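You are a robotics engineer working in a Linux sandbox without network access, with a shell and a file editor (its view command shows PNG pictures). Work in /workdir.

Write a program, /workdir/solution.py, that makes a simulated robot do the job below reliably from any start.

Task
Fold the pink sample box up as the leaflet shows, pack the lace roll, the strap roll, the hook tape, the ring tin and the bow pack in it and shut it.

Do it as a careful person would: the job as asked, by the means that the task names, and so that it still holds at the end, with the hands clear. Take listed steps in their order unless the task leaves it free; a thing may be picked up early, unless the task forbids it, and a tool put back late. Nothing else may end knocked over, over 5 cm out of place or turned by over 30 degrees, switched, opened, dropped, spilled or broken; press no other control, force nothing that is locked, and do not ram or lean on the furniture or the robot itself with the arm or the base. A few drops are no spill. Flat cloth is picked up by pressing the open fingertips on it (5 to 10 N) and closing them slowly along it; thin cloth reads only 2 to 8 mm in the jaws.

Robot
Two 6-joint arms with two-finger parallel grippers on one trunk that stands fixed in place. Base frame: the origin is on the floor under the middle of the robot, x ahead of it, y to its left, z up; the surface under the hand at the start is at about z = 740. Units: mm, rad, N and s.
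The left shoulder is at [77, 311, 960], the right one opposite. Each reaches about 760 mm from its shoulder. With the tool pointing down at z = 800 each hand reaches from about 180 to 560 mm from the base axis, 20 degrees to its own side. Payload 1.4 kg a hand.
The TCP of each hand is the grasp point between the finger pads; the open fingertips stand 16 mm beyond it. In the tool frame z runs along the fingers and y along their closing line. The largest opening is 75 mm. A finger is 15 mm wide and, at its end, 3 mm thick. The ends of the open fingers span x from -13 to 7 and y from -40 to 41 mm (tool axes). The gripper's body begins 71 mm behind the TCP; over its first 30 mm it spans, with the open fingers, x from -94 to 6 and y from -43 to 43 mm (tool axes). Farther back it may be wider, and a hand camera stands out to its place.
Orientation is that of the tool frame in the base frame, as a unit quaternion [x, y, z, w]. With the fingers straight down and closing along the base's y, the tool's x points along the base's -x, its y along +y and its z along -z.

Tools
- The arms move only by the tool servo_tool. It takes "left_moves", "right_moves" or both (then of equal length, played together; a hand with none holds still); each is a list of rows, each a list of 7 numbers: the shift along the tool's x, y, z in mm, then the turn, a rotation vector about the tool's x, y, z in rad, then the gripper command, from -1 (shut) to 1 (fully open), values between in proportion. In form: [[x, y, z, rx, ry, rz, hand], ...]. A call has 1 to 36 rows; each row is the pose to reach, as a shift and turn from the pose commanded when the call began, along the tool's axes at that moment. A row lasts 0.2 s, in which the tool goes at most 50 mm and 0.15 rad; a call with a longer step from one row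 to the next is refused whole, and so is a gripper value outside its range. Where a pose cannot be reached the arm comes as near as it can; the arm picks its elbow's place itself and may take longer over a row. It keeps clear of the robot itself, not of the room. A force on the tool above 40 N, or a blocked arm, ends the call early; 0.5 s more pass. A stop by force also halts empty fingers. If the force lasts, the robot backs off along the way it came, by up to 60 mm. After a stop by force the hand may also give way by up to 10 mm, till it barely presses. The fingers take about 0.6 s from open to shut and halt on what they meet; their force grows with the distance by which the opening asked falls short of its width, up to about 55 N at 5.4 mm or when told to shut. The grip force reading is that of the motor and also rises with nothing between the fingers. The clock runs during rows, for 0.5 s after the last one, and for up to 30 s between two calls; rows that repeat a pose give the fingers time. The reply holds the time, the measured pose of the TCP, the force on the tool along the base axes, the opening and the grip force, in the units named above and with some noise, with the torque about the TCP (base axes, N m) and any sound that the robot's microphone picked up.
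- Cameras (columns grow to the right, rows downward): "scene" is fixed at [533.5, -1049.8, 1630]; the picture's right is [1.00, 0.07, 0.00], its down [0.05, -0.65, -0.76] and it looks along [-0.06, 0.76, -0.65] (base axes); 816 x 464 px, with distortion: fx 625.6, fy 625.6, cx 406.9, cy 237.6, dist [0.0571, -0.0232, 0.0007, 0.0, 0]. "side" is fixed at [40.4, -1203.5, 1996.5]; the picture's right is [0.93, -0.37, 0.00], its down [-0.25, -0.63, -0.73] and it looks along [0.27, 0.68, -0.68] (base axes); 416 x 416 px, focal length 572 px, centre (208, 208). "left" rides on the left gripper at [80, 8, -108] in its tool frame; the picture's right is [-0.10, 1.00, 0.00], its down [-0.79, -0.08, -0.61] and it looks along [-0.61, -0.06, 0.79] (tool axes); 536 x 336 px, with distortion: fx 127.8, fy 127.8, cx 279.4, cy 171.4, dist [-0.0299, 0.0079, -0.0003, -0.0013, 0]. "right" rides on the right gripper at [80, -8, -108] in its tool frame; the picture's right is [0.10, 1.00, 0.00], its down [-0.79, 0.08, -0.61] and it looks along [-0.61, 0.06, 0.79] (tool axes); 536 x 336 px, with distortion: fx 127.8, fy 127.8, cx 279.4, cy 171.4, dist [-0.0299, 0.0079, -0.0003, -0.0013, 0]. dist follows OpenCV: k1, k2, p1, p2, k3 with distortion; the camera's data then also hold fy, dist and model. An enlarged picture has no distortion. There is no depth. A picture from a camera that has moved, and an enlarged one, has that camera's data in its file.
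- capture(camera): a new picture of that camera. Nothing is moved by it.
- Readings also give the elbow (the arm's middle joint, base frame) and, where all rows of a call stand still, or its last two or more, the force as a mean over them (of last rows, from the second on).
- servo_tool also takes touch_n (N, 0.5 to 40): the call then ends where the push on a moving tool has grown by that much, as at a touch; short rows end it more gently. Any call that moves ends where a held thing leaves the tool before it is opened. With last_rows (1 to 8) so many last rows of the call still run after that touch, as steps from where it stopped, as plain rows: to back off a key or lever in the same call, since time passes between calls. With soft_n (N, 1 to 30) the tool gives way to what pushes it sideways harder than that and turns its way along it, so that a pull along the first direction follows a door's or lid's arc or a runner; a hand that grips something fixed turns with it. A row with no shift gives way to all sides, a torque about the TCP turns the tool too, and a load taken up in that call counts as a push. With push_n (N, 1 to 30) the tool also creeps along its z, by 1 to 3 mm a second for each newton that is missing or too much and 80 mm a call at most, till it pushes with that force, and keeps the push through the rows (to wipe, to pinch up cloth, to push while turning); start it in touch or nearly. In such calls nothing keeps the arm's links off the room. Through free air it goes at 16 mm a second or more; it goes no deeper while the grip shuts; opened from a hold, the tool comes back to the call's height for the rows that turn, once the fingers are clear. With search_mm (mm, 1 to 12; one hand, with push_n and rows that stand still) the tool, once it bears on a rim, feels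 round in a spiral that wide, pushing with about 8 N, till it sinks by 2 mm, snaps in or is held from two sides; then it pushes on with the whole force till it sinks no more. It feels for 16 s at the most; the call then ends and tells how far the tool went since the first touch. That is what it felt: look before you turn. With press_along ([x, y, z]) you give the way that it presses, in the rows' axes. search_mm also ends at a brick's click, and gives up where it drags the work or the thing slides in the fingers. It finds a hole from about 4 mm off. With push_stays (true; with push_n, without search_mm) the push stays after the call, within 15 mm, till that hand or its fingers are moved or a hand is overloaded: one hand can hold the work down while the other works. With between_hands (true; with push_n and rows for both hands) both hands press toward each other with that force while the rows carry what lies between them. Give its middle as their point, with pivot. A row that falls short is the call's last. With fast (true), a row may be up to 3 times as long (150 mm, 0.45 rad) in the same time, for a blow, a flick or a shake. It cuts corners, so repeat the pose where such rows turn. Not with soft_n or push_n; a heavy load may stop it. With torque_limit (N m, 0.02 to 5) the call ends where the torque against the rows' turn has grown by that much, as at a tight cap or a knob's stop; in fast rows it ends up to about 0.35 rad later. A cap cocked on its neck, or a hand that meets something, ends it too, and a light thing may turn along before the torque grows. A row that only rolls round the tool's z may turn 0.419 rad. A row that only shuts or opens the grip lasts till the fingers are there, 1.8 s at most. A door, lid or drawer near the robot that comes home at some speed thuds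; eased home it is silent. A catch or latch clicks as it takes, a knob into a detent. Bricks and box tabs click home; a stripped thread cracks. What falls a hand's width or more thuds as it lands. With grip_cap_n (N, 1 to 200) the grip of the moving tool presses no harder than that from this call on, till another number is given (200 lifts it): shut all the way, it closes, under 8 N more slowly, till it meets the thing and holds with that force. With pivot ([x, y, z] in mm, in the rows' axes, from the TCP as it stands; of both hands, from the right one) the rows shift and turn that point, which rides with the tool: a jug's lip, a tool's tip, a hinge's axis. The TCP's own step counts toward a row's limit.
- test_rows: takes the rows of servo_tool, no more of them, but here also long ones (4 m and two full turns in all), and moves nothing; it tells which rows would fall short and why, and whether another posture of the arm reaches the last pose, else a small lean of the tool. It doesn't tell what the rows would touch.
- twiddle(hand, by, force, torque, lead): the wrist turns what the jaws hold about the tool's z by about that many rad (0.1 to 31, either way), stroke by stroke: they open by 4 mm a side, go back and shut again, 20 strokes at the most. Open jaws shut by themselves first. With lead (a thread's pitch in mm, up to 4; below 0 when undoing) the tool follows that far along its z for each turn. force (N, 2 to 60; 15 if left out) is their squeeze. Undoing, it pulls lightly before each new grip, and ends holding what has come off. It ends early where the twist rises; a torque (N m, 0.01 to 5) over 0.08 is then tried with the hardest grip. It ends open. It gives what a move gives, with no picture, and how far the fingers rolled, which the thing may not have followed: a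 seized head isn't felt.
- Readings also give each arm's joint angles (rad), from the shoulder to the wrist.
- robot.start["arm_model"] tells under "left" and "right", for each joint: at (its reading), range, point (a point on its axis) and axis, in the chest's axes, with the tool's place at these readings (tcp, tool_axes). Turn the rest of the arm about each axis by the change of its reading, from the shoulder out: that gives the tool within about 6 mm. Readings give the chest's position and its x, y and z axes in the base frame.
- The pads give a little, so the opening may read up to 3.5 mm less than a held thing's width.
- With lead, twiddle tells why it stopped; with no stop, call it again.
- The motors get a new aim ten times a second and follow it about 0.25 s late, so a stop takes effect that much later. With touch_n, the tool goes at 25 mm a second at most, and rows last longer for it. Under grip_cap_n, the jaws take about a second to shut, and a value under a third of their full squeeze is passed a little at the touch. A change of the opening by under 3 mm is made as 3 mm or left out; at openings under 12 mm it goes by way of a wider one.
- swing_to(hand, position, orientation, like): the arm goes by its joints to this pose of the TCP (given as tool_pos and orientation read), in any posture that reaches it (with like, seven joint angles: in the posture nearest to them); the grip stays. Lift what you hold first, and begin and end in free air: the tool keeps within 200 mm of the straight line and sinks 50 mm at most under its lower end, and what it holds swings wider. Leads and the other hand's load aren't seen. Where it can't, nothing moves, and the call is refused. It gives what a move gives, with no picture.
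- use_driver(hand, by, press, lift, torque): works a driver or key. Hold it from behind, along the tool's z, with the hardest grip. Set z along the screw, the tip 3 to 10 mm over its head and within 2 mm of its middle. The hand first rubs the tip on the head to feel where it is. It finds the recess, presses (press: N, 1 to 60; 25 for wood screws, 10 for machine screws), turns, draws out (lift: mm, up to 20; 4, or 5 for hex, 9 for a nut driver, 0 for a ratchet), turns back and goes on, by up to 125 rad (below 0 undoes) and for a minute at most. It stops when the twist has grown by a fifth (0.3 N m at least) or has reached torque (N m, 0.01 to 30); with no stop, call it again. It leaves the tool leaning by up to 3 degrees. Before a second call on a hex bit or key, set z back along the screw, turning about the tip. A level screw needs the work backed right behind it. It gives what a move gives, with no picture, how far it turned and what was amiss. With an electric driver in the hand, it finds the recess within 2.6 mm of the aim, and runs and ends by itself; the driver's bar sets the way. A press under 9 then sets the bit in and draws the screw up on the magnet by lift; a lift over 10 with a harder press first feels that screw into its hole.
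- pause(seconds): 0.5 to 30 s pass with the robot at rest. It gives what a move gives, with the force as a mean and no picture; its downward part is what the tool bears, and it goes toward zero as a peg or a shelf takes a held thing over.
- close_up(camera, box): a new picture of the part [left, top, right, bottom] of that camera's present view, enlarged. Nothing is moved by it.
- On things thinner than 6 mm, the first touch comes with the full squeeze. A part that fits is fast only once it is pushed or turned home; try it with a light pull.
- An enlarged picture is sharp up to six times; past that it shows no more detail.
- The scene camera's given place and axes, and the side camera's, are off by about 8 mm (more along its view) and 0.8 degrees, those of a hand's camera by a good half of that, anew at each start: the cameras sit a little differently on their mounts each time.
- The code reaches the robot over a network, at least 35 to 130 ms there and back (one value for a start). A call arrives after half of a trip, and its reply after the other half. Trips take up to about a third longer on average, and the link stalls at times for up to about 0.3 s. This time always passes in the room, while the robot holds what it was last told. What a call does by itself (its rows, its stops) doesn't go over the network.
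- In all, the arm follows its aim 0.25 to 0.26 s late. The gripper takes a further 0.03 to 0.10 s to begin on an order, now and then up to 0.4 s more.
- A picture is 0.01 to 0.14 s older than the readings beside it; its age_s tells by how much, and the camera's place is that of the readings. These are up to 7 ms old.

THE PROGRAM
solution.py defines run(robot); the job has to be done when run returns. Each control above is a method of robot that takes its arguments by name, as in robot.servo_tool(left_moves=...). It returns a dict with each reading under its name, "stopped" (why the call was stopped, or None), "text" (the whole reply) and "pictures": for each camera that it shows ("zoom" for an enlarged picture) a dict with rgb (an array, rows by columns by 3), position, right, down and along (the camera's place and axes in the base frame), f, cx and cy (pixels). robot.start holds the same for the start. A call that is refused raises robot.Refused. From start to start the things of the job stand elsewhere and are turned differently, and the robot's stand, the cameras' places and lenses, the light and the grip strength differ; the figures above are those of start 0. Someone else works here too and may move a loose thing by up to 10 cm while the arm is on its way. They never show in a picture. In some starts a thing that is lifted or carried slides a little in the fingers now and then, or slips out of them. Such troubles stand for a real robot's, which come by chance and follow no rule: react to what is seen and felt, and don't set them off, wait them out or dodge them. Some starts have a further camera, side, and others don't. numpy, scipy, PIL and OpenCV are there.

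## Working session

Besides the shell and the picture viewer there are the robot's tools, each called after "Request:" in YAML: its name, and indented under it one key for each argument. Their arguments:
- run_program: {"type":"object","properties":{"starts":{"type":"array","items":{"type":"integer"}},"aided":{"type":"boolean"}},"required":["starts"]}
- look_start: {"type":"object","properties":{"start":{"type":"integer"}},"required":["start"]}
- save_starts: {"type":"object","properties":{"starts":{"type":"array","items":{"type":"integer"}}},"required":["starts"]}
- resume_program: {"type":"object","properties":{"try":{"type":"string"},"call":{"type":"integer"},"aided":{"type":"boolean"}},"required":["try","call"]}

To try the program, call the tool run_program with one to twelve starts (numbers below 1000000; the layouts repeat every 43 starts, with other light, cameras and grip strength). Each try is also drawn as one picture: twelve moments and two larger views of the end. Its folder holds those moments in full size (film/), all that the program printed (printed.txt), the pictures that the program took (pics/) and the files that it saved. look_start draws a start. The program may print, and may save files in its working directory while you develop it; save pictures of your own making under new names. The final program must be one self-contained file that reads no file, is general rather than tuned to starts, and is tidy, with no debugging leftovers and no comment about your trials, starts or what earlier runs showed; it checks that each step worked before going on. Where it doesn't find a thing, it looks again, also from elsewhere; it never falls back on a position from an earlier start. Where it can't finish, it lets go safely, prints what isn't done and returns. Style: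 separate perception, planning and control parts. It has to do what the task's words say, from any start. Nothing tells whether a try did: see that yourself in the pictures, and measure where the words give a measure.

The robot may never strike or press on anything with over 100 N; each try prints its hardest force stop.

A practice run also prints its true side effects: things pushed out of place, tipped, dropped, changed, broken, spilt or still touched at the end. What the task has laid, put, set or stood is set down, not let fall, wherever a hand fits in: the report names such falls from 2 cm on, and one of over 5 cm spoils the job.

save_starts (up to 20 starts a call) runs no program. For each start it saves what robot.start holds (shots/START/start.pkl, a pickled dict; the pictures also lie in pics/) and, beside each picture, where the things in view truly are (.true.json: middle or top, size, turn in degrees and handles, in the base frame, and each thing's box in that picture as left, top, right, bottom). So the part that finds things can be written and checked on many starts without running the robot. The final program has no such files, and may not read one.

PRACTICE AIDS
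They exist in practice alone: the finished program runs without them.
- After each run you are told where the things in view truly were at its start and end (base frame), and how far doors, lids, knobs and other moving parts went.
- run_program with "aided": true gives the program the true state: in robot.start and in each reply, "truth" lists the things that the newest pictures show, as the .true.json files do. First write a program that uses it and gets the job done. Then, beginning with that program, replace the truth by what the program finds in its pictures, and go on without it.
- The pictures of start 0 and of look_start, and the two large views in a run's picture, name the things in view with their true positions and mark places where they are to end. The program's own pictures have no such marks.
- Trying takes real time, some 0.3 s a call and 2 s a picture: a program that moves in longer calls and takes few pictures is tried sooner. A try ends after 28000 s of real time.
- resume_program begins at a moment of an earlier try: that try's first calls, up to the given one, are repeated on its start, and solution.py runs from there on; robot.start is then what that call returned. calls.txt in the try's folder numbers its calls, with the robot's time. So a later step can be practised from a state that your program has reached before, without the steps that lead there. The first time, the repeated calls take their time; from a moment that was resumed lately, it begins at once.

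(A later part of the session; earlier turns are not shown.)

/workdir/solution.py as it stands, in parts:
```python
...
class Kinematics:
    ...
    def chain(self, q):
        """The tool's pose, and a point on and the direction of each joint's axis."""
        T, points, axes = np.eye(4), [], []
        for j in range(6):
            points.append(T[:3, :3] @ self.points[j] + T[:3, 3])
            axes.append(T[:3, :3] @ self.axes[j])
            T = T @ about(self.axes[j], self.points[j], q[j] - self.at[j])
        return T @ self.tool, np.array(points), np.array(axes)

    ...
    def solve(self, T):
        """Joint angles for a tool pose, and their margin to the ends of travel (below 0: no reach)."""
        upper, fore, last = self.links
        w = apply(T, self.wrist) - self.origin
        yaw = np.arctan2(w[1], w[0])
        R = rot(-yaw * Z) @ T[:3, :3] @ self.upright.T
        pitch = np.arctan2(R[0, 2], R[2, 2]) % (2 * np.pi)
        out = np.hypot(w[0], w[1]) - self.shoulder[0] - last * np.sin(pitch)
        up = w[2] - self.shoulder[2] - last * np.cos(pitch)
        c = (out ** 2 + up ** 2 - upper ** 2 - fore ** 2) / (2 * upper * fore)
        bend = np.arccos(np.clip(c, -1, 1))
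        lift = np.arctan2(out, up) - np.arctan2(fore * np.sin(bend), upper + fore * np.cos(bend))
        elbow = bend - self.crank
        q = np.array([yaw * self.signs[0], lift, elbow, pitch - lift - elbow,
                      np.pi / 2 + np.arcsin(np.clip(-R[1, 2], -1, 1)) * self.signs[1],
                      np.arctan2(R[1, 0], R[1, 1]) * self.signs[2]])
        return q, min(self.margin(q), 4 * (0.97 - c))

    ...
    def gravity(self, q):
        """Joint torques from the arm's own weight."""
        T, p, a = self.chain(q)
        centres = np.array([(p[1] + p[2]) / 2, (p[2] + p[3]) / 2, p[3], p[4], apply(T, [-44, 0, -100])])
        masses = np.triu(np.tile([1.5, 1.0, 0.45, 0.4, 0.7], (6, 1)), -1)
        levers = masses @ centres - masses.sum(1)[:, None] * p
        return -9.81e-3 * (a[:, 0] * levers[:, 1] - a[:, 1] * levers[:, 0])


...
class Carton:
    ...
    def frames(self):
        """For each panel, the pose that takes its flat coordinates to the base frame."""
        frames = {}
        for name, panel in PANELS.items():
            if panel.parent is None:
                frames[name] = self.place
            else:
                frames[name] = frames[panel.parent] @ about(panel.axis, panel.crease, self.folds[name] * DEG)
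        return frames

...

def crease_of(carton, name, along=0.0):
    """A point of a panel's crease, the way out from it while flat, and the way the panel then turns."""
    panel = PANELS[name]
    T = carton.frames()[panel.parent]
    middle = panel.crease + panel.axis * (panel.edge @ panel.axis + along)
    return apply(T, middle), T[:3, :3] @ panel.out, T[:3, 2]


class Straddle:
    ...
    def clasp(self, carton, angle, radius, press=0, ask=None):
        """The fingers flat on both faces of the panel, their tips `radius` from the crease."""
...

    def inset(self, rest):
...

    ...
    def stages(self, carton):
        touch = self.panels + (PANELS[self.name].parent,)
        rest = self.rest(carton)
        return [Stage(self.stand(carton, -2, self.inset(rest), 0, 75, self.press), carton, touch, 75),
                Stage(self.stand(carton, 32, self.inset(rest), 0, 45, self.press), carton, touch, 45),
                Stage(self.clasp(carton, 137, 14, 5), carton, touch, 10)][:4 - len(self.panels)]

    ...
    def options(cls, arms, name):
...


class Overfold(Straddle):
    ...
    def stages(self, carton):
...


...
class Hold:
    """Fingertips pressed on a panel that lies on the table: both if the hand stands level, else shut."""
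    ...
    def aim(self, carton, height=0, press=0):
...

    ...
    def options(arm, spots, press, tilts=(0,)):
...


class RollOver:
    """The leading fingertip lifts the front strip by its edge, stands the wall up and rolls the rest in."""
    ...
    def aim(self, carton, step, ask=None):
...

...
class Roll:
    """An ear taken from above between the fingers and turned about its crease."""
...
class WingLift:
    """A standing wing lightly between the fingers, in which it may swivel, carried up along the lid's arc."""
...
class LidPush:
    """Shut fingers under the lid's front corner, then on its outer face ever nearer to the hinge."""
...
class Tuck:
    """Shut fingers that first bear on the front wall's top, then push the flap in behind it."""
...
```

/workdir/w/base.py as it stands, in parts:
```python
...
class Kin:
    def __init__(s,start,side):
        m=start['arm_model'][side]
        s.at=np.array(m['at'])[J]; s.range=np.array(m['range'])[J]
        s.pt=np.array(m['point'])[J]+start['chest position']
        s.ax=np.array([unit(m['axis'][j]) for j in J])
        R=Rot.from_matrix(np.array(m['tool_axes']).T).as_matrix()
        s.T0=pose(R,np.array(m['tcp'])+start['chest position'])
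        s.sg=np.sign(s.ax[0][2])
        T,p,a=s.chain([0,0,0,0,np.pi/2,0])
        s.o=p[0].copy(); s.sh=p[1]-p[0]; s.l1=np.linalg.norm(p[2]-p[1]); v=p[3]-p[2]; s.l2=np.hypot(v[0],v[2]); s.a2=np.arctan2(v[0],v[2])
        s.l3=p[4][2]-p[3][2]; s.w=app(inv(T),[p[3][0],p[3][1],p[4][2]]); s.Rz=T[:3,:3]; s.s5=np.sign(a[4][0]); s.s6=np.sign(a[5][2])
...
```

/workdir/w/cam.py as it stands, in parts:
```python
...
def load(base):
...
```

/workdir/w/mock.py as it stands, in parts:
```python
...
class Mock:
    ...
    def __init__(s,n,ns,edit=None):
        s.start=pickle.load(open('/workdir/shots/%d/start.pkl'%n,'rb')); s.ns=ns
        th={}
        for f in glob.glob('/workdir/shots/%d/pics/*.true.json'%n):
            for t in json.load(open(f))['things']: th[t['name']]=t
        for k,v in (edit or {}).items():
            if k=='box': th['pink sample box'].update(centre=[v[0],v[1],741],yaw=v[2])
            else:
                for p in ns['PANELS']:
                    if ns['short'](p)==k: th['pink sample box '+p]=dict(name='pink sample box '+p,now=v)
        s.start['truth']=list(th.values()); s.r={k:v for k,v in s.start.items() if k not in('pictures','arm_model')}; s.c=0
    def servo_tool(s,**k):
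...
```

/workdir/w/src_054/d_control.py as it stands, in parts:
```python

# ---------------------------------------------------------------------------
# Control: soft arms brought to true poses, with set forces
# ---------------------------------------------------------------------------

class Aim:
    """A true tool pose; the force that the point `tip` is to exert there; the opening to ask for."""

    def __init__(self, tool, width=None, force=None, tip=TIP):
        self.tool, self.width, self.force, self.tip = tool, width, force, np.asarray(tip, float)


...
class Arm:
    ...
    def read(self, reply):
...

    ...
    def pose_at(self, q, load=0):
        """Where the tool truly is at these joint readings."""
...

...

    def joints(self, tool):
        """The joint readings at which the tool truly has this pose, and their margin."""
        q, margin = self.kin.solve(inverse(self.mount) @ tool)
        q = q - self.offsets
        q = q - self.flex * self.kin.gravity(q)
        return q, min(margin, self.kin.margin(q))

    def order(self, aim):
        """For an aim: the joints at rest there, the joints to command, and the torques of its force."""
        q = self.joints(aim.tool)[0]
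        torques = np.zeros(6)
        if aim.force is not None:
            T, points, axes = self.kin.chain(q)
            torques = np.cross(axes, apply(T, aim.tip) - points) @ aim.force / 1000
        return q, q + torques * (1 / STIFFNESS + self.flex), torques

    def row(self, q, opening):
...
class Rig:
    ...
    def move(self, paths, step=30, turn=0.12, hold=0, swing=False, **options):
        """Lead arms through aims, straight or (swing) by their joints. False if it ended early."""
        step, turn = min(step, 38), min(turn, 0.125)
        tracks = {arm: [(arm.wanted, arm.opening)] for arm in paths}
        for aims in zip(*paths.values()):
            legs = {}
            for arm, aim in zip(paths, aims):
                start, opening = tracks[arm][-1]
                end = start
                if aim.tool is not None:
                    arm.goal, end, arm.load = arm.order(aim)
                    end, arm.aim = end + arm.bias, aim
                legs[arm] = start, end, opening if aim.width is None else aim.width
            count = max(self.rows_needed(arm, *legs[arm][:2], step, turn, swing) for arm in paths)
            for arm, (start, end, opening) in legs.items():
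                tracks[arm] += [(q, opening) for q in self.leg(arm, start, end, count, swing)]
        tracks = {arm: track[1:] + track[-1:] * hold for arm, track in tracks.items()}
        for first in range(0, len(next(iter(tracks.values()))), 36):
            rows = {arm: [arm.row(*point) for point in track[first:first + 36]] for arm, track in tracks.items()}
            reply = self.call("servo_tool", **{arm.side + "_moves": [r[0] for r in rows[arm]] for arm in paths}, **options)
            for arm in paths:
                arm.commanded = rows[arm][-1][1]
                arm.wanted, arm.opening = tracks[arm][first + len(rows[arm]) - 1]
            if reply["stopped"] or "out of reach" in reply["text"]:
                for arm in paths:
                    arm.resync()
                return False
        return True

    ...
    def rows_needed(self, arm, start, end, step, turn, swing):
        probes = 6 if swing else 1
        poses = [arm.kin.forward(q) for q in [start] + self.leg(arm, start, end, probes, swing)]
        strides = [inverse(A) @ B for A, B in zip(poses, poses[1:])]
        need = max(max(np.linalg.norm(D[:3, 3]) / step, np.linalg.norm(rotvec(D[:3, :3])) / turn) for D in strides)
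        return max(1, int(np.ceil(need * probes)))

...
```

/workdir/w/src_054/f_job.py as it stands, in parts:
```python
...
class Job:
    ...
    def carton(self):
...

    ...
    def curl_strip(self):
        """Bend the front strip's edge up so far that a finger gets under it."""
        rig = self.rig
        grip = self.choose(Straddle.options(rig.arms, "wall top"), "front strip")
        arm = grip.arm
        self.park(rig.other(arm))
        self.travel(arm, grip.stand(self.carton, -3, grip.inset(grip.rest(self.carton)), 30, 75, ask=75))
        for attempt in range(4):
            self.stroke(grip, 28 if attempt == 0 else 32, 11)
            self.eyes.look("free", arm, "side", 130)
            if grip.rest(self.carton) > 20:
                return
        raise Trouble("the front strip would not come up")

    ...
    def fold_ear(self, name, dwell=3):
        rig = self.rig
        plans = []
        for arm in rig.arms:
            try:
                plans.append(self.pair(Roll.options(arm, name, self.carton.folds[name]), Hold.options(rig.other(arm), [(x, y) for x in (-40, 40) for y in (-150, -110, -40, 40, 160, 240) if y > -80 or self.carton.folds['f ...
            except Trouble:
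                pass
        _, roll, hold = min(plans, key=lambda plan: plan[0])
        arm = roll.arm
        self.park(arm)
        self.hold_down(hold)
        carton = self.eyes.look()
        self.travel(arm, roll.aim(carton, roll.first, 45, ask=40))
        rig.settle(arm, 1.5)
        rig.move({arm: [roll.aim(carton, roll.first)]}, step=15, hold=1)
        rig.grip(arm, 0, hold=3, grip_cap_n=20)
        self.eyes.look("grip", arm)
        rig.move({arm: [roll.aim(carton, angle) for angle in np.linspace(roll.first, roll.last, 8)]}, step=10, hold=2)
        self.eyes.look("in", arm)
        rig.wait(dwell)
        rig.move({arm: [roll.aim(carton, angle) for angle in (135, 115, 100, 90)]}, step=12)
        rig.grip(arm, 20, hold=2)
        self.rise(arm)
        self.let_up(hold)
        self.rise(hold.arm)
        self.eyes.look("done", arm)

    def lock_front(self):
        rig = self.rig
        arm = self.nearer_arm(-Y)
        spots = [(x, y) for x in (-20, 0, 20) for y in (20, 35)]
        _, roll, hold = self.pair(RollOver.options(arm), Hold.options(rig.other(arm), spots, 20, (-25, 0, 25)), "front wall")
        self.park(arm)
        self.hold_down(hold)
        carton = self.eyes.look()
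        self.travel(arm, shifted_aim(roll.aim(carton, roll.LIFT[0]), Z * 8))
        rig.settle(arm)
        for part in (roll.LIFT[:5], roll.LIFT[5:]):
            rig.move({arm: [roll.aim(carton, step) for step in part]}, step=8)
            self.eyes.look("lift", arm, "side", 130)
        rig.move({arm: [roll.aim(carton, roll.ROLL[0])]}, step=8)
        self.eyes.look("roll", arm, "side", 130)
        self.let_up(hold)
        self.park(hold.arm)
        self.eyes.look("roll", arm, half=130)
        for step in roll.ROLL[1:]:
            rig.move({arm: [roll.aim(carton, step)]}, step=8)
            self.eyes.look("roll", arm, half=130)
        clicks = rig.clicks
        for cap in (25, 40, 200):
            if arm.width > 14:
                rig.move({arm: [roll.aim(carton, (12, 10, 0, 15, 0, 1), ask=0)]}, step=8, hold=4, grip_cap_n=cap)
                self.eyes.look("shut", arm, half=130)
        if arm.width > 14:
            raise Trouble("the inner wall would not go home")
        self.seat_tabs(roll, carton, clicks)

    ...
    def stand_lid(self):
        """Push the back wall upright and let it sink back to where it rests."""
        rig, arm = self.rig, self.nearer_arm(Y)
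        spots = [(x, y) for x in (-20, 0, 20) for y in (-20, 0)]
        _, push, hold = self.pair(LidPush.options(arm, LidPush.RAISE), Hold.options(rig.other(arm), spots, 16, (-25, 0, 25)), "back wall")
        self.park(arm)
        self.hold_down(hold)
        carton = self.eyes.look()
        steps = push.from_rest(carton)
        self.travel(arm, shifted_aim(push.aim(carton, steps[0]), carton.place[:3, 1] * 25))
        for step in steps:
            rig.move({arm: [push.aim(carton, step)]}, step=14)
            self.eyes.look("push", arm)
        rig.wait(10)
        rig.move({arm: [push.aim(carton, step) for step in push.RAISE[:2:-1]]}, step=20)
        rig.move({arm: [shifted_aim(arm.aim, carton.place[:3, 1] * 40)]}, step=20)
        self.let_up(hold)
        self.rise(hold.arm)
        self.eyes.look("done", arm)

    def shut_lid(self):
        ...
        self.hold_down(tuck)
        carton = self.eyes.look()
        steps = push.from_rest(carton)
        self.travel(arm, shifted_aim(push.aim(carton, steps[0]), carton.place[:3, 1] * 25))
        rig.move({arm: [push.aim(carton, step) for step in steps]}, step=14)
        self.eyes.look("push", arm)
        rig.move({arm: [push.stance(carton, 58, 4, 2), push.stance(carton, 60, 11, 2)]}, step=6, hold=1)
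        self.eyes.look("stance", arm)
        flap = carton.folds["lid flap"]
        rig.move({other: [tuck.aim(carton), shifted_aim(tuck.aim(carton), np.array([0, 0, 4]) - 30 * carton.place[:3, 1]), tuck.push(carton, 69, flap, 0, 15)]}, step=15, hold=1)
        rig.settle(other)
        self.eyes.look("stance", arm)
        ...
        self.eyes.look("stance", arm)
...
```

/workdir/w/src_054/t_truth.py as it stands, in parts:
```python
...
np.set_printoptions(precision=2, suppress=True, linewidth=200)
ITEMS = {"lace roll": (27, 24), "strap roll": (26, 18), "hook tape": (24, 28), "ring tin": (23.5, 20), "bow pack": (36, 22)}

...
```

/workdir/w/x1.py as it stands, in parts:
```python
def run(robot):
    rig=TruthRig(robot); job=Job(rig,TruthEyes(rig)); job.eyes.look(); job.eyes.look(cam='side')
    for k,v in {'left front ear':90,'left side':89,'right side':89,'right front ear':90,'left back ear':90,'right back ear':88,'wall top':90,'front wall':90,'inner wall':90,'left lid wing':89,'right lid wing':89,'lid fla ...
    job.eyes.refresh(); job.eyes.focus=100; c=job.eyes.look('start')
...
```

```bash
cd /workdir; mkdir -p n; cat > n/a_geom.py <<'P'
"""Folds a die-cut sample box, packs five things in it and shuts its lid.

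Parts: geometry, models, perception, control, planning, and the job that uses them.
Lengths are in mm and forces in N; folds and hand tilts are in degrees, other angles in rad.
"""
import functools
import itertools

import cv2
import numpy as np
from scipy.ndimage import map_coordinates
from scipy.optimize import least_squares
from scipy.spatial.transform import Rotation

# ---------------------------------------------------------------------------
# Geometry (poses are 4 x 4 matrices)
# ---------------------------------------------------------------------------

DEG = np.pi / 180
X, Y, Z = np.eye(3)


class Trouble(Exception):
    """A step did not come out as it should."""


def length(v):
    return np.linalg.norm(v, axis=-1)


def unit(v):
    v = np.asarray(v, float)
    return v / length(v)[..., None]


def cross(a, b):
    return np.array([a[1] * b[2] - a[2] * b[1], a[2] * b[0] - a[0] * b[2], a[0] * b[1] - a[1] * b[0]])


def rot(vector):
    return cv2.Rodrigues(np.asarray(vector, float))[0]


def rotvec(matrix):
    return Rotation.from_matrix(matrix).as_rotvec()


def pose(rotation, position):
    T = np.eye(4)
    T[:3, :3], T[:3, 3] = rotation, position
    return T


def twist(x):
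    """The pose for a rotation vector followed by a shift."""
    return pose(rot(x[:3]), x[3:6])


def inverse(T):
    return pose(T[:3, :3].T, -T[:3, :3].T @ T[:3, 3])


def apply(T, points):
    return np.asarray(points, float) @ T[:3, :3].T + T[:3, 3]


def carry(T, points):
    """Like apply, for a stack of poses with a point each."""
    return np.einsum("...ij,...j->...i", T[..., :3, :3], points) + T[..., :3, 3]


def about(axis, point, angle):
    R = rot(np.asarray(axis, float) * angle)
    return pose(R, point - R @ point)


def shifted(T, shift):
    return pose(T[:3, :3], T[:3, 3] + shift)


def between(A, B, t):
    R = A[:3, :3] @ rot(t * rotvec(A[:3, :3].T @ B[:3, :3]))
    return pose(R, A[:3, 3] + t * (B[:3, 3] - A[:3, 3]))


def frame(z, x=None, y=None):
    """Axes with this z, and x or y as near as can be to the one given."""
    z = unit(z)
    if x is None:
        x = cross(y, z)
    x = unit(np.asarray(x, float) - z * np.dot(x, z))
    return np.stack([x, cross(z, x), z], 1)


def level(x, y, z, yaw):
    return pose(rot(Z * yaw), [x, y, z])


def heading(angle):
    return np.array([np.cos(angle), np.sin(angle), 0.0])


def yaw_of(T):
    return np.arctan2(T[1, 0], T[0, 0])


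def wrapped(angle):
    return (angle + np.pi) % (2 * np.pi) - np.pi


def sind(degrees):
    return np.sin(degrees * DEG)


def cosd(degrees):
    return np.cos(degrees * DEG)
P
cat > n/b_model.py <<'P'


# ---------------------------------------------------------------------------
# Models: arm, hand, carton, the things to pack, and the room
# ---------------------------------------------------------------------------

JOINTS = [0, 1, 3, 4, 5, 6]                                  # the six that move, of the seven read
STIFFNESS = np.array([80, 80, 80, 10, 10, 10.0])             # N m per rad
BACKLASH = np.array([2, 5.5, 3, 3, 3.5, 2]) * 1e-3
LINK_FLEX = np.radians([0, 0.05, 0.15, 0.7, 1.1, 0])         # rad per N m that the readings miss
LINK_MASSES = np.triu(np.tile([1.5, 1.0, 0.45, 0.4, 0.7], (6, 1)), -1)      # what each joint bears, kg
TIP = np.array([0, 0, 16.0])


class Kinematics:
    """One arm's chain. The methods take single values or stacks of them."""

    def __init__(self, start, side):
        model, chest = start["arm_model"][side], np.array(start["chest position"])
        self.at = np.array(model["at"])[JOINTS]
        self.range = np.array(model["range"])[JOINTS]
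        self.points = np.array(model["point"])[JOINTS] + chest
        self.axes = unit(np.array(model["axis"])[JOINTS])
        self.spins = np.array([about(a, p, np.pi / 2) - about(a, p, -np.pi / 2) for a, p in zip(self.axes, self.points)]) / 2
        self.tool = pose(Rotation.from_matrix(np.array(model["tool_axes"]).T).as_matrix(), np.array(model["tcp"]) + chest)
        T, p, a = self.chain(np.array([0, 0, 0, 0, np.pi / 2, 0]))
        forearm = p[3] - p[2]
        self.origin, self.shoulder = p[0], p[1] - p[0]
        self.links = length(p[2] - p[1]), np.hypot(forearm[0], forearm[2]), p[4][2] - p[3][2]
        self.crank = np.arctan2(forearm[0], forearm[2])
        self.wrist = apply(inverse(T), [p[3][0], p[3][1], p[4][2]])
        self.upright = T[:3, :3]
        self.signs = np.sign([a[0][2], a[4][0], a[5][2]])

    def chain(self, q):
        """The tool's pose, and a point on and the direction of each joint's axis."""
        angle = (q - self.at)[..., None, None]
        links = np.eye(4) + np.sin(angle) * self.spins + (1 - np.cos(angle)) * (self.spins @ self.spins)
        for j in range(1, 6):
            links[..., j, :, :] = links[..., j - 1, :, :] @ links[..., j, :, :]
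        return links[..., 5, :, :] @ self.tool, carry(links, self.points), carry(links, self.axes) - links[..., :3, 3]

    def forward(self, q):
        return self.chain(q)[0]

    def solve(self, T):
        """Joint angles for a tool pose, and their margin to the ends of travel (below 0: no reach)."""
        upper, fore, last = self.links
        wx, wy, wz = np.moveaxis(carry(T, self.wrist) - self.origin, -1, 0)
        yaw = np.arctan2(wy, wx)
        rx, ry, rz = np.moveaxis(T[..., :3, :3] @ self.upright.T, (-2, -1), (0, 1))
        ahead, aside = np.cos(yaw) * rx + np.sin(yaw) * ry, np.cos(yaw) * ry - np.sin(yaw) * rx
        pitch = np.arctan2(ahead[2], rz[2]) % (2 * np.pi)
        out = np.hypot(wx, wy) - self.shoulder[0] - last * np.sin(pitch)
        up = wz - self.shoulder[2] - last * np.cos(pitch)
        c = (out ** 2 + up ** 2 - upper ** 2 - fore ** 2) / (2 * upper * fore)
        bend = np.arccos(np.clip(c, -1, 1))
        lift = np.arctan2(out, up) - np.arctan2(fore * np.sin(bend), upper + fore * np.cos(bend))
        elbow = bend - self.crank
        q = np.stack([yaw * self.signs[0], lift, elbow, pitch - lift - elbow,
                      np.pi / 2 + np.arcsin(np.clip(-aside[2], -1, 1)) * self.signs[1],
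                      np.arctan2(aside[0], aside[1]) * self.signs[2]], -1)
        return q, np.minimum(self.margin(q), 4 * (0.97 - c))

    def margin(self, q):
        return np.minimum(q - self.range[:, 0], self.range[:, 1] - q).min(-1)

    def gravity(self, q):
        """Joint torques from the arm's own weight."""
        T, p, a = self.chain(q)
        centres = np.concatenate([(p[..., 1:3, :] + p[..., 2:4, :]) / 2, p[..., 3:5, :],
                                  carry(T, np.array([-44, 0, -100.0]))[..., None, :]], -2)
        levers = LINK_MASSES @ centres - LINK_MASSES.sum(1)[:, None] * p
        return -9.81e-3 * (a[..., 0] * levers[..., 1] - a[..., 1] * levers[..., 0])

    def balls(self, q, hand):
        """A hand's balls (x, y, z, radius), then those of the wrist and the links, in the base frame."""
        T, p, _ = self.chain(q)
        wrist = carry(T, self.wrist)
        spine = np.concatenate([p[..., 1:4, :], wrist[..., None, :]], -2)
        centres = np.concatenate([carry(T[..., None, :, :], hand[..., :3]), LINK_BALLS[:, :4] @ spine], -2)
        radii = np.r_[hand.reshape(-1, *hand.shape[-2:])[0, :, 3], LINK_BALLS[:, 4]]
        return np.concatenate([centres, np.broadcast_to(radii[:, None], centres.shape[:-1] + (1,))], -1)


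def both_sides(balls):
    return [(x, side * y, z, r) for x, y, z, r in balls for side in (1, -1)]


# Shares of shoulder, elbow, forearm's end and wrist in each ball's centre; its radius.
LINK_BALLS = np.array([(0, 0, 0, 1, 36), (0, 0, 0.5, 0.5, 40)] + [(0, t, 1 - t, 0, 42) for t in (0, 0.2, 0.4, 0.6, 0.8, 1)]
                      + [(t, 1 - t, 0, 0, 48) for t in (0.25, 0.5)])
FINGER_BALLS = np.array(both_sides([(x, 2, z, 2) for z in (14, 2, -12, -28, -46, -66) for x in (4, -5 - 0.74 * (14 - z))]
                                   + [(-20, 2, -46, 2)]))
HAND_CORE = [(-44, 0, -135, 34), (-44, 0, -178, 36), (84, 0, -108, 25), (50, 0, -135, 14), (15, 0, -138, 14)]
BODY_BALLS = np.array(both_sides([(-74, 23, -91, 20), (-44, 23, -91, 20), (-14, 23, -91, 20),
                                  (-70, 44, -118, 20), (-18, 44, -118, 20)]) + HAND_CORE, float)
# The wider envelope by which the robot keeps its hands apart.
GUARD_BALLS = np.array(both_sides([(8, 52, -5, 22), (-20, 45, -50, 16), (-88, 74, -132, 22), (-55, 78, -130, 20),
                                   (-22, 84, -130, 20), (-95, 28, -82, 16), (-20, 30, -92, 18)]) + HAND_CORE, float)


def hand_balls(width):
    """The fingers, this far open, and the gripper's body as balls in the tool frame."""
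    spread = np.r_[np.sign(FINGER_BALLS[:, 1]), np.zeros(len(BODY_BALLS))][:, None] * [0, 0.5, 0, 0]
    return np.vstack([FINGER_BALLS, BODY_BALLS]) + np.asarray(width, float)[..., None, None] * spread


CARD = 2.8
WALL = 47.0         # the height of a standing wall's top over the table


class Panel:
    """A convex piece of the blank, in the flat: its crease lies `at` from the base's middle, along `out`."""

    def __init__(self, parent, out, at, corners):
        self.parent, self.out = parent, np.array(out, float)
        self.crease = self.out * at + Z * CARD / 2
        self.axis = cross(self.out, Z)
        corners = np.array(corners, float)
        if cv2.contourArea(corners.astype(np.float32), True) < 0:
            corners = corners[::-1]
        self.corners = corners
        sides = np.roll(corners, -1, 0) - corners
        self.normals = unit(np.c_[sides[:, 1], -sides[:, 0]])
        self.offsets = np.sum(self.normals * corners, 1)
        reach = corners @ self.out[:2] - at
        self.depth = reach.max()
        self.edge = np.r_[corners[reach > self.depth - 1].mean(0), CARD / 2]      # the middle of its outer edge


def make_panels():
    """The blank. Its x points to the right side wall and its y from the front strip to the lid."""
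    def band(half, near, far, far_half=None):
        far_half = far_half or half
        return [(-half, near), (half, near), (far_half, far), (-far_half, far)]

    def mirrored(sign, corners):
        return [(sign * x, y) for x, y in corners]

    panels = {"base": Panel(None, Y, 0, band(101.5, -81.6, 81.6)),
              "front wall": Panel("base", -Y, 81.6, band(103.3, -81.6, -126.8)),
              "wall top": Panel("front wall", -Y, 126.8, band(98.8, -126.8, -133.3)),
              "inner wall": Panel("wall top", -Y, 133.3, band(98.8, -133.3, -176.5, 95.9)),
              "back wall": Panel("base", Y, 81.6, band(102.5, 81.6, 126.7)),
              "lid": Panel("back wall", Y, 126.7, band(98, 126.7, 279.6)),
              "lid flap": Panel("lid", Y, 279.6, band(92.4, 279.6, 316.3, 80.6))}
    for name, s in (("right", 1), ("left", -1)):
        panels[name + " side"] = Panel("base", s * X, 101.5, mirrored(
            s, [(101.5, -78.5), (146.5, -78.5), (146.5, 78.5), (101.5, 78.5)]))
        panels[name + " front ear"] = Panel(name + " side", -Y, 78.3, mirrored(
            s, [(104.3, -78.5), (104.3, -137.1), (134.5, -137.1), (144.6, -116.9), (144.6, -78.5)]))
        panels[name + " back ear"] = Panel(name + " side", Y, 78.3, mirrored(
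            s, [(104.3, 78.5), (144.6, 78.5), (144.6, 110.4), (134.6, 130.5), (104.3, 130.5)]))
        panels[name + " lid wing"] = Panel("lid", s * X, 97, mirrored(
            s, [(98, 132), (111, 138.1), (119.9, 148), (127.2, 159.6), (134.1, 173.4), (134.2, 258.5), (98, 272.8)]))
    return panels


PANELS = make_panels()
NAMES = list(PANELS)
# The panels' outlines as half planes (n, d), the same number for each.
OUTLINES = np.array([np.resize(np.c_[p.normals, p.offsets], (7, 3)) for p in PANELS.values()])


def outside(points):
    """How far points (..., panel, point, 2) lie outside their panels' outlines."""
    return np.max(OUTLINES[..., :2] @ np.swapaxes(points, -1, -2) - OUTLINES[..., 2:], -2)


@functools.lru_cache(512)
def folded_frames(angles):
    frames = []
    for panel, angle in zip(PANELS.values(), angles):
        parent = np.eye(4) if panel.parent is None else frames[NAMES.index(panel.parent)]
        frames.append(parent @ about(panel.axis, panel.crease, angle * DEG))
    return np.array(frames)


class Carton:
    """Where the box lies and how far each crease is folded."""

    def __init__(self, place, folds=None):
        self.place = place
        self.folds = {name: 0.0 for name in PANELS}
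        self.folds.update(folds or {})

    def folded(self, folds):
        return Carton(self.place, {**self.folds, **folds})

    def placed(self, place):
        return Carton(place, self.folds)

    @functools.cached_property
    def frames(self):
        """For each panel, the pose that takes its flat coordinates to the base frame."""
        return self.place @ folded_frames(tuple(self.folds.values()))

    def frame(self, name):
        return self.frames[NAMES.index(name)]

    def corners(self, name):
        corners = PANELS[name].corners
        return apply(self.frame(name), np.c_[corners, np.full(len(corners), CARD / 2)])


def card_gaps(frames, balls):
    """Distances (..., panel, ball) from balls to the panels."""
    local = (balls[..., None, :, :3] - frames[..., None, :3, 3]) @ frames[..., :3, :3]
    return np.hypot(np.maximum(outside(local[..., :2]), 0), local[..., 2] - CARD / 2) - balls[..., None, :, 3] - CARD / 2


class Thing:
    """Something to pack: a drum or a block that stands on the table."""

    def __init__(self, name, size, is_round):
        self.name, self.size, self.is_round = name, np.array(size, float), is_round
        self.height = self.size[2]
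        self.radius = self.size[0] / 2 if is_round else length(self.size[:2]) / 2
        self.place = None           # the middle of its underside

    def gaps(self, balls, place=None):
        local = np.abs(apply(inverse(self.place if place is None else place), balls[..., :3]) - Z * self.height / 2)
        if self.is_round:
            beside = np.maximum(length(local[..., :2]) - self.radius, 0)
        else:
            beside = length(np.maximum(local[..., :2] - self.size[:2] / 2, 0))
        return np.hypot(beside, np.maximum(local[..., 2] - self.height / 2, 0)) - balls[..., 3]


class Room:
    """The table, the leaflet that leans on its stand at the back, and the things to pack."""

    LEAFLET_LEAN = 0.2

    def __init__(self):
        self.height = 740.0
        self.near_edge = self.leaflet_foot = self.leaflet_span = None
        self.things = [Thing("lace roll", (54, 54, 24), True), Thing("strap roll", (52, 52, 18), True),
                       Thing("hook tape", (48, 48, 28), True), Thing("bow pack", (60, 40, 22), False),
                       Thing("ring tin", (47, 47, 20), True)]

    def leaflet_gaps(self, balls):
        before = self.leaflet_foot + self.LEAFLET_LEAN * (balls[..., 2] - self.height) - balls[..., 0]
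        beside = np.maximum(self.leaflet_span[0] - balls[..., 1], balls[..., 1] - self.leaflet_span[1])
        return np.maximum(before, beside) - balls[..., 3]

    def thing_gaps(self, balls, spare=()):
        gaps = [thing.gaps(balls) for thing in self.things if thing.place is not None and thing not in spare]
        return np.min(gaps + [np.full(balls.shape[:-1], np.inf)], 0)
P
python3 - <<'P'
import re
s=open('/workdir/src/d_control.py').read()
s=s.replace('''    def joints(self, tool):
        """The joint readings at which the tool truly has this pose, and their margin."""
        q, margin = self.kin.solve(inverse(self.mount) @ tool)
        q = q - self.offsets
        q = q - self.flex * self.kin.gravity(q)
        return q, min(margin, self.kin.margin(q))

    def order(self, aim):
        """For an aim: the joints at rest there, the joints to command, and the torques of its force."""
        q = self.joints(aim.tool)[0]
        torques = np.zeros(6)
        if aim.force is not None:
            T, points, axes = self.kin.chain(q)
            torques = np.cross(axes, apply(T, aim.tip) - points) @ aim.force / 1000
        return q, q + torques * (1 / STIFFNESS + self.flex), torques
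''','''    def joints(self, tool):
        """The joint readings at which the tool truly has this pose, and their margin."""
        q, margin = self.kin.solve(inverse(self.mount) @ tool)
        q = q - self.offsets
        q = q - self.flex * self.kin.gravity(q)
        return q, np.minimum(margin, self.kin.margin(q))

    def pushing(self, q, tip, force):
        """The joints to command so that the tip exerts a force at these joints, and the torques of that force."""
        T, points, axes = self.kin.chain(q)
        torques = np.sum(np.cross(axes, carry(T, tip)[..., None, :] - points) * force[..., None, :], -1) / 1000
        return q + torques * (1 / STIFFNESS + self.flex), torques
''')
s=s.replace('''                    arm.goal, end, arm.load = arm.order(aim)
''','''                    arm.goal = arm.joints(aim.tool)[0]
                    end, arm.load = arm.pushing(arm.goal, aim.tip, aim.force)
''')
s=s.replace('''        self.tool, self.width, self.force, self.tip = tool, width, force, np.asarray(tip, float)''','''        self.tool, self.width, self.tip = tool, width, np.asarray(tip, float)
        self.force = np.zeros(3) if force is None else force''')
s=s.replace('np.linalg.norm(','length(')
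open('/workdir/n/d_control.py','w').write(s)
P
cat > n/e_plan.py <<'P'


# ---------------------------------------------------------------------------
# Planning: the choice among hand poses, and ways between them
# ---------------------------------------------------------------------------

MAX_LEAD = 135          # how far a command may lie beyond the tool before the arm counts as blocked
UNFIT = 10              # a cost from which on a move is not made


def trunk_gap(balls):
    """Distance of a hand from the trunk and the plate that carries the shoulders."""
    hand = balls[..., :len(GUARD_BALLS) + 2, :]
    return np.min(length(np.maximum(np.abs(hand[..., :3] - [30, 0, 620]) - [120, 420, 305], 0)) - hand[..., 3], -1)


def mutual_gap(first, second):
    """The least distance from each set of balls in `first` (..., ball, 4) to the set `second`."""
    a, b = first[..., :3], second[:, :3]
    squares = np.sum(a * a, -1)[..., None] + np.sum(b * b, -1) - 2 * a @ b.T
    return np.min(np.min(np.sqrt(np.maximum(squares, 0)) - second[:, 3], -1) - first[..., 3], -1)


def shortfall(value, enough, least):
    """0 from `enough` up, 1 at `least`, and steeply more below that."""
    lack = np.maximum(0.0, (enough - value) / (enough - least))
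    return lack ** 2 + 10 * lack * (lack > 1)


def arms_flaw(first, second):
    return 2 * shortfall(mutual_gap(first, second), 50, 12)


class Stage:
    """An aim, the box as it is at that moment, and the panels that the fingers may touch."""

    def __init__(self, aim, carton, touching=(), width=None):
        self.aim, self.carton, self.touching = aim, carton, touching
        self.width = aim.width if width is None else width


class Planner:
    FLAWS = "reach", "lead", "card", "table", "leaflet", "things", "trunk", "arms"

    def __init__(self, room):
        self.room = room

    @staticmethod
    def envelope(arm):
        """The arm's guard envelope where it is, and where it is commanded to be."""
        return arm.kin.balls(np.array([arm.q, arm.wanted]), GUARD_BALLS).reshape(-1, 4)

    def flaws(self, arm, stages, other=None, spare=()):
        """For each stage a row of its FLAWS, and the arm's guard envelope there."""
        tools, tips, forces = (np.array([getattr(stage.aim, key) for stage in stages]) for key in ("tool", "tip", "force"))
        rest, margin = arm.joints(tools)
        ordered = arm.pushing(rest, tips, forces)[0]
        lead = length(arm.kin.forward(ordered)[:, :3, 3] - arm.kin.forward(rest)[:, :3, 3])
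        balls = arm.kin.balls(arm.kin.solve(tools)[0], hand_balls([stage.width for stage in stages]))
        guards = np.concatenate([arm.kin.balls(q, GUARD_BALLS) for q in (rest, ordered)], 1)
        fingers, within = len(FINGER_BALLS), np.flatnonzero(margin >= 0)
        card = np.zeros(len(stages))
        if len(within):
            gaps = card_gaps(np.array([stages[i].carton.frames for i in within]), balls[within])
            touched = np.array([[name in stages[i].touching for name in NAMES] for i in within])
            card[within] = np.maximum(shortfall(gaps[..., fingers:].min((1, 2)), 20, 2),
                                      shortfall((gaps[..., :fingers].min(2) + 1000 * touched).min(1), 8, 1))
        return np.stack([
            shortfall(margin, 0.3, 0.02),
            1.5 * shortfall(-lead, -70, -MAX_LEAD) + shortfall(arm.kin.margin(ordered), 0.1, 0.01) * (lead > 1),
            card,
            shortfall(np.min(balls[:, fingers:, 2] - balls[:, fingers:, 3], 1) - self.room.height, 25, 6),
            shortfall(self.room.leaflet_gaps(balls).min(1), 30, 8),
            shortfall(self.room.thing_gaps(balls, spare).min(1), 12, 2),
            shortfall(np.minimum(*map(trunk_gap, np.split(guards, 2, 1))), 45, 15),
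            np.zeros(len(stages)) if other is None else arms_flaw(guards, other)], 1), guards

    def rate(self, moves, carton, other=None, spare=()):
        """(cost, move, guard envelope, flaws) for the moves, cheapest first. A move has an arm, stages and a dislike."""
        rated = []
        for arm, group in itertools.groupby(moves, lambda move: move.arm):
            group = list(group)
            flaws, guards = self.flaws(arm, [stage for move in group for stage in move.stages(carton)], other, spare)
            worst = flaws.reshape(len(group), -1, len(self.FLAWS)).max(1)
            rated += [(move.dislike + row.sum(), move, swept, row)
                      for move, row, swept in zip(group, worst, guards.reshape(len(group), -1, 4))]
        return sorted(rated, key=lambda entry: entry[0])

    def pair(self, moves, helpers, carton):
        """The cost of the cheapest move of one hand and of the other that keep clear of each other, and these."""
        moves, helpers = (self.rate(group, carton) for group in (moves, helpers))
        costs, guards = (np.array([entry[k] for entry in helpers[:240]]) for k in (0, 2))
        best = UNFIT, None, None
        for cost, move, swept, _ in moves:
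            count = np.searchsorted(costs, best[0] - cost)
            if count == 0:
                break
            totals = cost + costs[:count] + arms_flaw(guards[:count], swept)
            if totals.min() < best[0]:
                best = totals.min(), move, helpers[totals.argmin()][1]
        return best

    def raised(self, arm, tool, height):
        """Joints within reach that have the fingertips about this high over the table, or higher."""
        lift = max(0, self.room.height + height - apply(tool, TIP)[2])
        return np.clip(arm.joints(shifted(tool, Z * lift))[0], arm.kin.range[:, 0] + 0.03, arm.kin.range[:, 1] - 0.03)

    def route(self, arm, start, goal, carton, other, clear=70):
        """Joint waypoints from over one pose to over another, clear of the box, the room and the other arm."""
        best, least = None, np.inf
        for height, style in itertools.product((clear + 15, clear + 60, 200, 270), range(4)):
            cost = height / 500 + 0.15 * style
            if cost > least:
                continue
            first, last = self.raised(arm, start, height), self.raised(arm, goal, height)
            drawn_in = [np.r_[q[0], -0.1, 1.3, 1.2, np.pi / 2, q[5]] for q in (first, last)]
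            way = [first] + [[], [np.r_[first[:5], last[5]]], [np.r_[last[:5], first[5]]], drawn_in][style] + [last]
            tools = arm.pose_at(np.vstack([np.linspace(a, b, 3 + int(8 * np.abs(b - a).max())) for a, b in zip(way, way[1:])]))
            cost += self.flaws(arm, [Stage(Aim(tool), carton, width=75) for tool in tools], other)[0].max(0)[1:].sum()
            cost += shortfall(carry(tools, TIP)[:, 2].min() - self.room.height, clear, clear - 25)
            if cost < least:
                best, least = way, cost
        return best, least
P
python3 - <<'P'
s=open('/workdir/src/e_plan.py').read()
s=s[s.index('def crease_of'):]
import re
s=re.sub(r'\.frames\(\)\[([^\]]+)\]',r'.frame(\1)',s)
s=s.replace('''                Stage(self.stand(carton, 32, self.inset(rest), 0, 45, self.press), carton, touch, 45),
                Stage(self.clasp(carton, 137, 14, 5), carton, touch, 10)][:4 - len(self.panels)]''','''                Stage(self.stand(carton, 32, self.inset(rest), 0, 45, self.press), carton, touch, 45),
                Stage(self.stand(carton, 32, self.inset(rest), 0, 22, self.press), carton, touch, 22)]''')
open('/workdir/n/e_moves.py','w').write('''

# ---------------------------------------------------------------------------
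# Planning: the moves, each in many variants
# ---------------------------------------------------------------------------

'''+s)
P
cat > w/maps2.py <<'P'
import sys,pickle,time,multiprocessing
exec(''.join(open('/workdir/n/%s.py'%n).read() for n in ('a_geom','b_model','d_control','e_plan','e_moves')))
st=pickle.load(open('/workdir/shots/0/start.pkl','rb'))
arms=[Arm(s,st) for s in ('left','right')]; room=Room(); room.leaflet_foot=900; room.leaflet_span=(-200,200); pl=Planner(room)
def other(a): return arms[a is arms[0]]
def nearer(c,d): return arms[int((c.place[:3,:3]@d)[1]<0)]
W={'right side':86,'left side':86}; E={**W,**{s+' '+f+' ear':82 for s in('left','right') for f in('front','back')}}
F={**E,'right side':89,'left side':89,'left front ear':90,'right front ear':90,'front wall':90,'wall top':90,'inner wall':90}
G={**F,'right lid wing':89,'left lid wing':89,'lid flap':60}
def one(cls,name): return lambda c: pl.rate(cls.options(arms,name),c)[0][0]
def ear(name):
    def f(c):
        return min(pl.pair(Roll.options(a,name,0),Hold.options(other(a),[(x,y) for x in (-40,40) for y in (-150,-110,-40,40,160,240)],12),c)[0] for a in arms)
    return f
def front(c):
    a=nearer(c,-Y); return pl.pair(RollOver.options(a),Hold.options(other(a),[(x,y) for x in (-20,0,20) for y in (20,35)],20,(-25,0,25)),c)[0]
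def crease(c):
    a=nearer(c,Y); return pl.pair(WingLift.options(a),Hold.options(other(a),[(x,y) for x in (-30,0,30) for y in (10,40)],12,(-20,0,20)),c)[0]
def stand(c):
    a=nearer(c,Y); return pl.pair(LidPush.options(a,LidPush.RAISE),Hold.options(other(a),[(x,y) for x in (-20,0,20) for y in (-20,0)],16,(-25,0,25)),c)[0]
def shut(c):
    a=nearer(c,Y); return pl.pair(LidPush.options(a,LidPush.RAISE+LidPush.SHUT),Tuck.options(other(a)),c)[0]
ops={'rs':(one(Straddle,'right side'),{}),'ls':(one(Straddle,'left side'),{}),'Ors':(one(Overfold,'right side'),{'right side':71}),'Ols':(one(Overfold,'left side'),{'left side':71}),
 'rfe':(ear('right front ear'),W),'lfe':(ear('left front ear'),W),'rbe':(ear('right back ear'),W),'lbe':(ear('left back ear'),W),
 'strip':(one(Straddle,'wall top'),E),'front':(front,{**E,'wall top':12,'inner wall':12}),
 'rw':(one(Straddle,'right lid wing'),F),'lw':(one(Straddle,'left lid wing'),F),'Orw':(one(Overfold,'right lid wing'),{**F,'right lid wing':71}),'Olw':(one(Overfold,'left lid wing'),{**F,'left lid wing':71}),
 'flap':(one(Straddle,'lid flap'),{**G,'lid flap':0}),'crease':(crease,G),'stand':(stand,{**G,'back wall':15}),'shut':(shut,{**G,'back wall':45,'lid':7})}
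def job(a):
    k,x,y,yaw=a; op,f=ops[k]; return min(99,op(Carton(level(x,y,740,yaw*DEG),f)))
if __name__=='__main__':
    xs,ys,yaws=eval(sys.argv[1]); ks=sys.argv[2:] or list(ops); t=time.time()
    with multiprocessing.Pool(2) as p:
        for yaw in yaws:
            print('yaw',yaw,'x',xs,'| y',ys)
            for k in ks:
                r=np.array(p.map(job,[(k,x,y,yaw) for y in ys for x in xs])).reshape(len(ys),-1)
                print('%6s'%k,' | '.join(' '.join('%4.1f'%v if v<9.95 else '  - ' for v in row) for row in r),flush=True)
    print(time.time()-t)
P
export OMP_NUM_THREADS=1 OPENBLAS_NUM_THREADS=1; python3 w/maps2.py '(370,400,430,460),(0,45,90,135),(180,)'
```

```text
yaw 180 x (370, 400, 430, 460) | y (0, 45, 90, 135)
    rs   -    -   0.9  1.4 |   -   2.3  0.6  1.0 |   -   2.1  0.5  0.7 |   -   1.9  0.3  0.5
    ls  1.5   -    -    -  |  1.3  2.0   -    -  |  1.2  1.7   -    -  |  1.2  1.5   -    - 
   Ors  0.3  0.6  1.0  1.8 |  0.2  0.4  0.8  1.2 |  0.1  0.2  0.5  0.7 |  0.1  0.1  0.2  0.5
   Ols  1.1  1.4  1.8   -  |  1.0  1.3  1.6  2.1 |  0.9  1.2  1.5  2.0 |  0.9  1.2  1.5  1.9
   rfe  0.5  0.5  0.4  0.3 |  0.3  0.3  0.2  0.2 |  0.3  0.0  0.0  0.0 |  0.3  0.0  0.0  0.0
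   lfe  0.0  0.0  0.3   -  |  0.0  0.0  0.0  0.5 |  0.0  0.0  0.0  0.2 |  0.0  0.0  0.0  0.2
   rbe  0.5  0.5  0.4  0.3 |  0.8  0.6  0.5  0.5 |  1.3  0.9  0.7  0.6 |  1.8  1.1  1.0  0.8
   lbe  0.0  0.0   -    -  |  0.0  1.0   -    -  |  0.9  1.6   -    -  |  1.2  1.2  1.6   - 
 strip  0.1  0.1  0.3  0.4 |  0.0  0.1  0.1  0.2 |  0.0  0.0  0.1  0.1 |  0.0  0.0  0.0  0.1
 front  1.8  1.9  2.0  2.1 |  1.9  2.0  2.2  2.3 |  2.0  2.1  2.4  2.6 |  2.3  2.6  2.8   - 
    rw   -   1.6  0.3  0.4 |   -   1.5  0.3  0.6 |   -   1.5  0.4  0.8 |   -   1.5  0.6  1.2
    lw  1.5  1.9  2.5   -  |  1.4  1.7  2.4   -  |  1.4  1.8   -    -  |  1.4  2.0   -    - 
   Orw  0.1  0.0  0.1  0.5 |  0.1  0.1  0.1  0.6 |  0.1  0.2  0.3  0.7 |  0.1  0.3  0.8  0.9
   Olw  1.3  1.6  2.0  2.5 |  1.1  1.5  1.8  2.3 |  1.1  1.4  1.8  2.2 |  1.1  1.4  1.8  2.7
  flap  0.0  0.1  0.2  0.3 |  0.1  0.2  0.3  0.4 |  0.2  0.3  0.4  0.5 |  0.3  0.4  0.5  0.7
crease  0.7  0.6  0.7  0.8 |  0.7  0.6  0.6  0.7 |  0.7  0.7  0.7  0.7 |  1.1  0.7  0.7  0.7
 stand  1.5  1.5  1.4  1.4 |  1.6  1.6  1.5  1.4 |  1.7  1.6  1.5  1.4 |  1.6  1.6  1.5  1.4
  shut  1.2  1.2  1.2  1.2 |  1.1  1.1  1.2  1.2 |  1.1  1.1  1.2  1.2 |  1.1  1.1  1.2  1.4
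30.234917640686035
```

```bash
cd /workdir; export OMP_NUM_THREADS=1 OPENBLAS_NUM_THREADS=1; python3 w/maps2.py '(340,385,400,415,430,470,510),(-20,60,150),(145,165,180,195,210)' rs ls; python3 w/maps2.py '(385,400,415,430,445),(30,80,130),(160,170,180,190,200)' rw lw Olw lbe front
```

```text
yaw 145 x (340, 385, 400, 415, 430, 470, 510) | y (-20, 60, 150)
    rs  0.5  0.1  0.1  0.2  0.2  0.3  0.6 |  1.1  0.4  0.4  0.4  0.4  0.9  2.0 |  0.8  0.1  0.1  0.0  0.1  0.6  1.7
    ls  0.2  0.4  0.4  0.5  0.7  1.5   -  |  0.3  0.5  0.6  1.0  1.2   -    -  |  0.8  1.6  1.8  2.3  2.9   -    - 
yaw 165 x (340, 385, 400, 415, 430, 470, 510) | y (-20, 60, 150)
    rs   -   1.4  0.7  0.4  0.3  0.6  1.7 |   -   2.3  1.2  0.8  0.7  1.6  3.1 |   -   1.5  0.9  0.5  0.3  0.7  3.7
    ls  0.6  1.0  1.1  1.7  2.5   -    -  |  0.8  2.0  2.4   -    -    -    -  |  1.3  1.9  2.1  2.7  4.8   -    - 
yaw 180 x (340, 385, 400, 415, 430, 470, 510) | y (-20, 60, 150)
    rs   -    -   2.6  1.1  0.8  1.5  2.9 |   -    -   2.2  1.0  0.6  1.1  2.1 |   -    -   2.1  0.9  0.3  0.6  1.6
    ls  1.0  1.7   -    -    -    -    -  |  0.9  1.5  1.8   -    -    -    -  |  0.9  1.3  1.5  1.8  2.6   -    - 
yaw 195 x (340, 385, 400, 415, 430, 470, 510) | y (-20, 60, 150)
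    rs   -   3.0  1.1  0.8  0.5  1.0  2.0 |   -   1.0  0.5  0.2  0.2  0.4  1.2 |   -   0.7  0.3  0.1  0.0  0.3  0.9
    ls  0.7  1.0  1.6   -    -    -    -  |  0.5  0.9  1.1  1.2  1.6   -    -  |  0.5  0.9  1.0  1.2  1.4   -    - 
yaw 210 x (340, 385, 400, 415, 430, 470, 510) | y (-20, 60, 150)
    rs  1.8  0.3  0.3  0.2  0.3  0.5  1.1 |  0.8  0.1  0.0  0.1  0.1  0.2  0.5 |  0.7  0.1  0.0  0.0  0.0  0.1  0.4
    ls  0.3  0.5  0.6  0.8  1.2  3.0   -  |  0.2  0.5  0.6  0.7  0.8  1.6   -  |  0.2  0.5  0.6  0.7  0.9  1.3   - 
18.47029972076416
yaw 160 x (385, 400, 415, 430, 445) | y (30, 80, 130)
    rw   -    -   2.2  1.3  0.8 |   -    -   2.5  1.4  0.8 |   -    -   3.4  1.8  0.9
    lw  0.3  0.4  0.5  0.7  0.8 |  0.3  0.4  0.5  0.6  0.8 |  0.3  0.4  0.5  0.6  0.8
   Olw  0.3  0.3  0.4  0.5  0.6 |  0.3  0.3  0.3  0.5  0.6 |  0.3  0.3  0.4  0.5  0.6
   lbe  0.5  0.4  0.4  0.3  0.3 |  1.0  1.0  0.8  0.8   -  |  1.8  1.8  1.6  1.9  2.1
 front  2.4  2.2  2.2  2.2  2.3 |  2.3  2.4  2.4  2.4  2.5 |  2.7  2.7  2.8  2.8  4.1
yaw 170 x (385, 400, 415, 430, 445) | y (30, 80, 130)
    rw   -   3.7  1.6  0.9  0.4 |   -   4.3  1.8  0.9  0.4 |   -    -   2.2  1.0  0.5
    lw  0.9  1.0  1.2  1.3  1.5 |  0.8  0.9  1.1  1.2  1.4 |  0.8  1.0  1.1  1.3  1.6
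   Olw  0.7  0.8  0.9  1.1  1.2 |  0.6  0.8  0.9  1.0  1.2 |  0.6  0.8  0.9  1.0  1.2
   lbe  0.0  0.0  0.0  0.4   -  |  0.2  0.3   -    -    -  |  1.4  1.7  2.0  2.5   - 
 front  2.1  2.1  2.1  2.1  2.2 |  2.2  2.2  2.2  2.3  2.8 |  2.4  2.5  2.9  3.7  3.8
yaw 180 x (385, 400, 415, 430, 445) | y (30, 80, 130)
    rw  3.7  1.5  0.7  0.3  0.3 |  3.4  1.5  0.7  0.4  0.5 |   -   1.5  0.8  0.6  0.7
    lw  1.6  1.8  2.0  2.3   -  |  1.5  1.7  2.1   -    -  |  1.6  1.9   -    -    - 
   Olw  1.3  1.5  1.7  1.9  2.1 |  1.3  1.4  1.6  1.8  2.0 |  1.3  1.4  1.6  1.8  2.1
   lbe  0.0  0.0   -    -    -  |  1.7  2.2   -    -    -  |  1.2  1.1  1.6  1.7   - 
 front  1.9  1.9  2.0  2.1  2.2 |  2.0  2.1  2.3  2.4  2.5 |  2.3  2.6  2.7  2.8  2.9
yaw 190 x (385, 400, 415, 430, 445) | y (30, 80, 130)
    rw  0.6  0.3  0.4  0.7  1.2 |  0.7  0.5  0.8  1.1  1.7 |  0.9  0.9  1.2  1.6  2.2
    lw  2.6   -    -    -    -  |   -    -    -    -    -  |   -    -    -    -    - 
   Olw  2.2  2.5  2.7  3.3   -  |  2.1  2.5  2.7   -    -  |  2.2  2.6   -    -    - 
   lbe  0.6   -    -    -    -  |  2.4   -    -    -    -  |  1.3  1.2  1.8   -    - 
 front  1.8  1.8  1.9  1.9  2.0 |  1.9  2.0  2.1  2.1  2.2 |  2.2  2.3  2.4  2.5  4.7
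yaw 200 x (385, 400, 415, 430, 445) | y (30, 80, 130)
    rw  0.6  1.0  1.6   -    -  |  1.1  2.0   -    -    -  |  2.0  3.3   -    -    - 
    lw   -    -    -    -    -  |   -    -    -    -    -  |   -    -    -    -    - 
   Olw  3.8   -    -    -    -  |   -    -    -    -    -  |   -    -    -    -    - 
   lbe   -    -    -    -    -  |   -    -    -    -    -  |  1.9  1.8   -    -    - 
 front  1.8  1.8  1.8  1.9  2.0 |  1.8  1.9  1.9  2.0  2.7 |  2.0  2.1  3.2  3.8  3.9
39.56361436843872
```

```bash
cd /workdir; python3 - <<'P'
import pickle,numpy as np,cv2
D=pickle.load(open('runs/007_start0/cal.pkl','rb'))['data']
print([(d['side'][0],round(d['w'])) for d in D][::5], D[0]['c']['rgb'].shape)
ims=[cv2.resize(D[i]['c']['rgb'],(536,336)) for i in (0,7,35)]
for s,side in ((0,'right'),(5,'left'),(14,'left')):
    ims.append(pickle.load(open(f'shots/{s}/start.pkl','rb'))['pictures'][side]['rgb'])
cv2.imwrite('w/m.png',np.vstack([np.hstack(ims[:3]),np.hstack(ims[3:])])[...,::-1])
P
```

```text
[('r', 75), ('r', 0), ('r', 75), ('r', 0), ('r', 75), ('r', 0), ('l', 75), ('l', 0), ('l', 75), ('l', 0), ('l', 75), ('l', 0)] (332, 536, 3)
```

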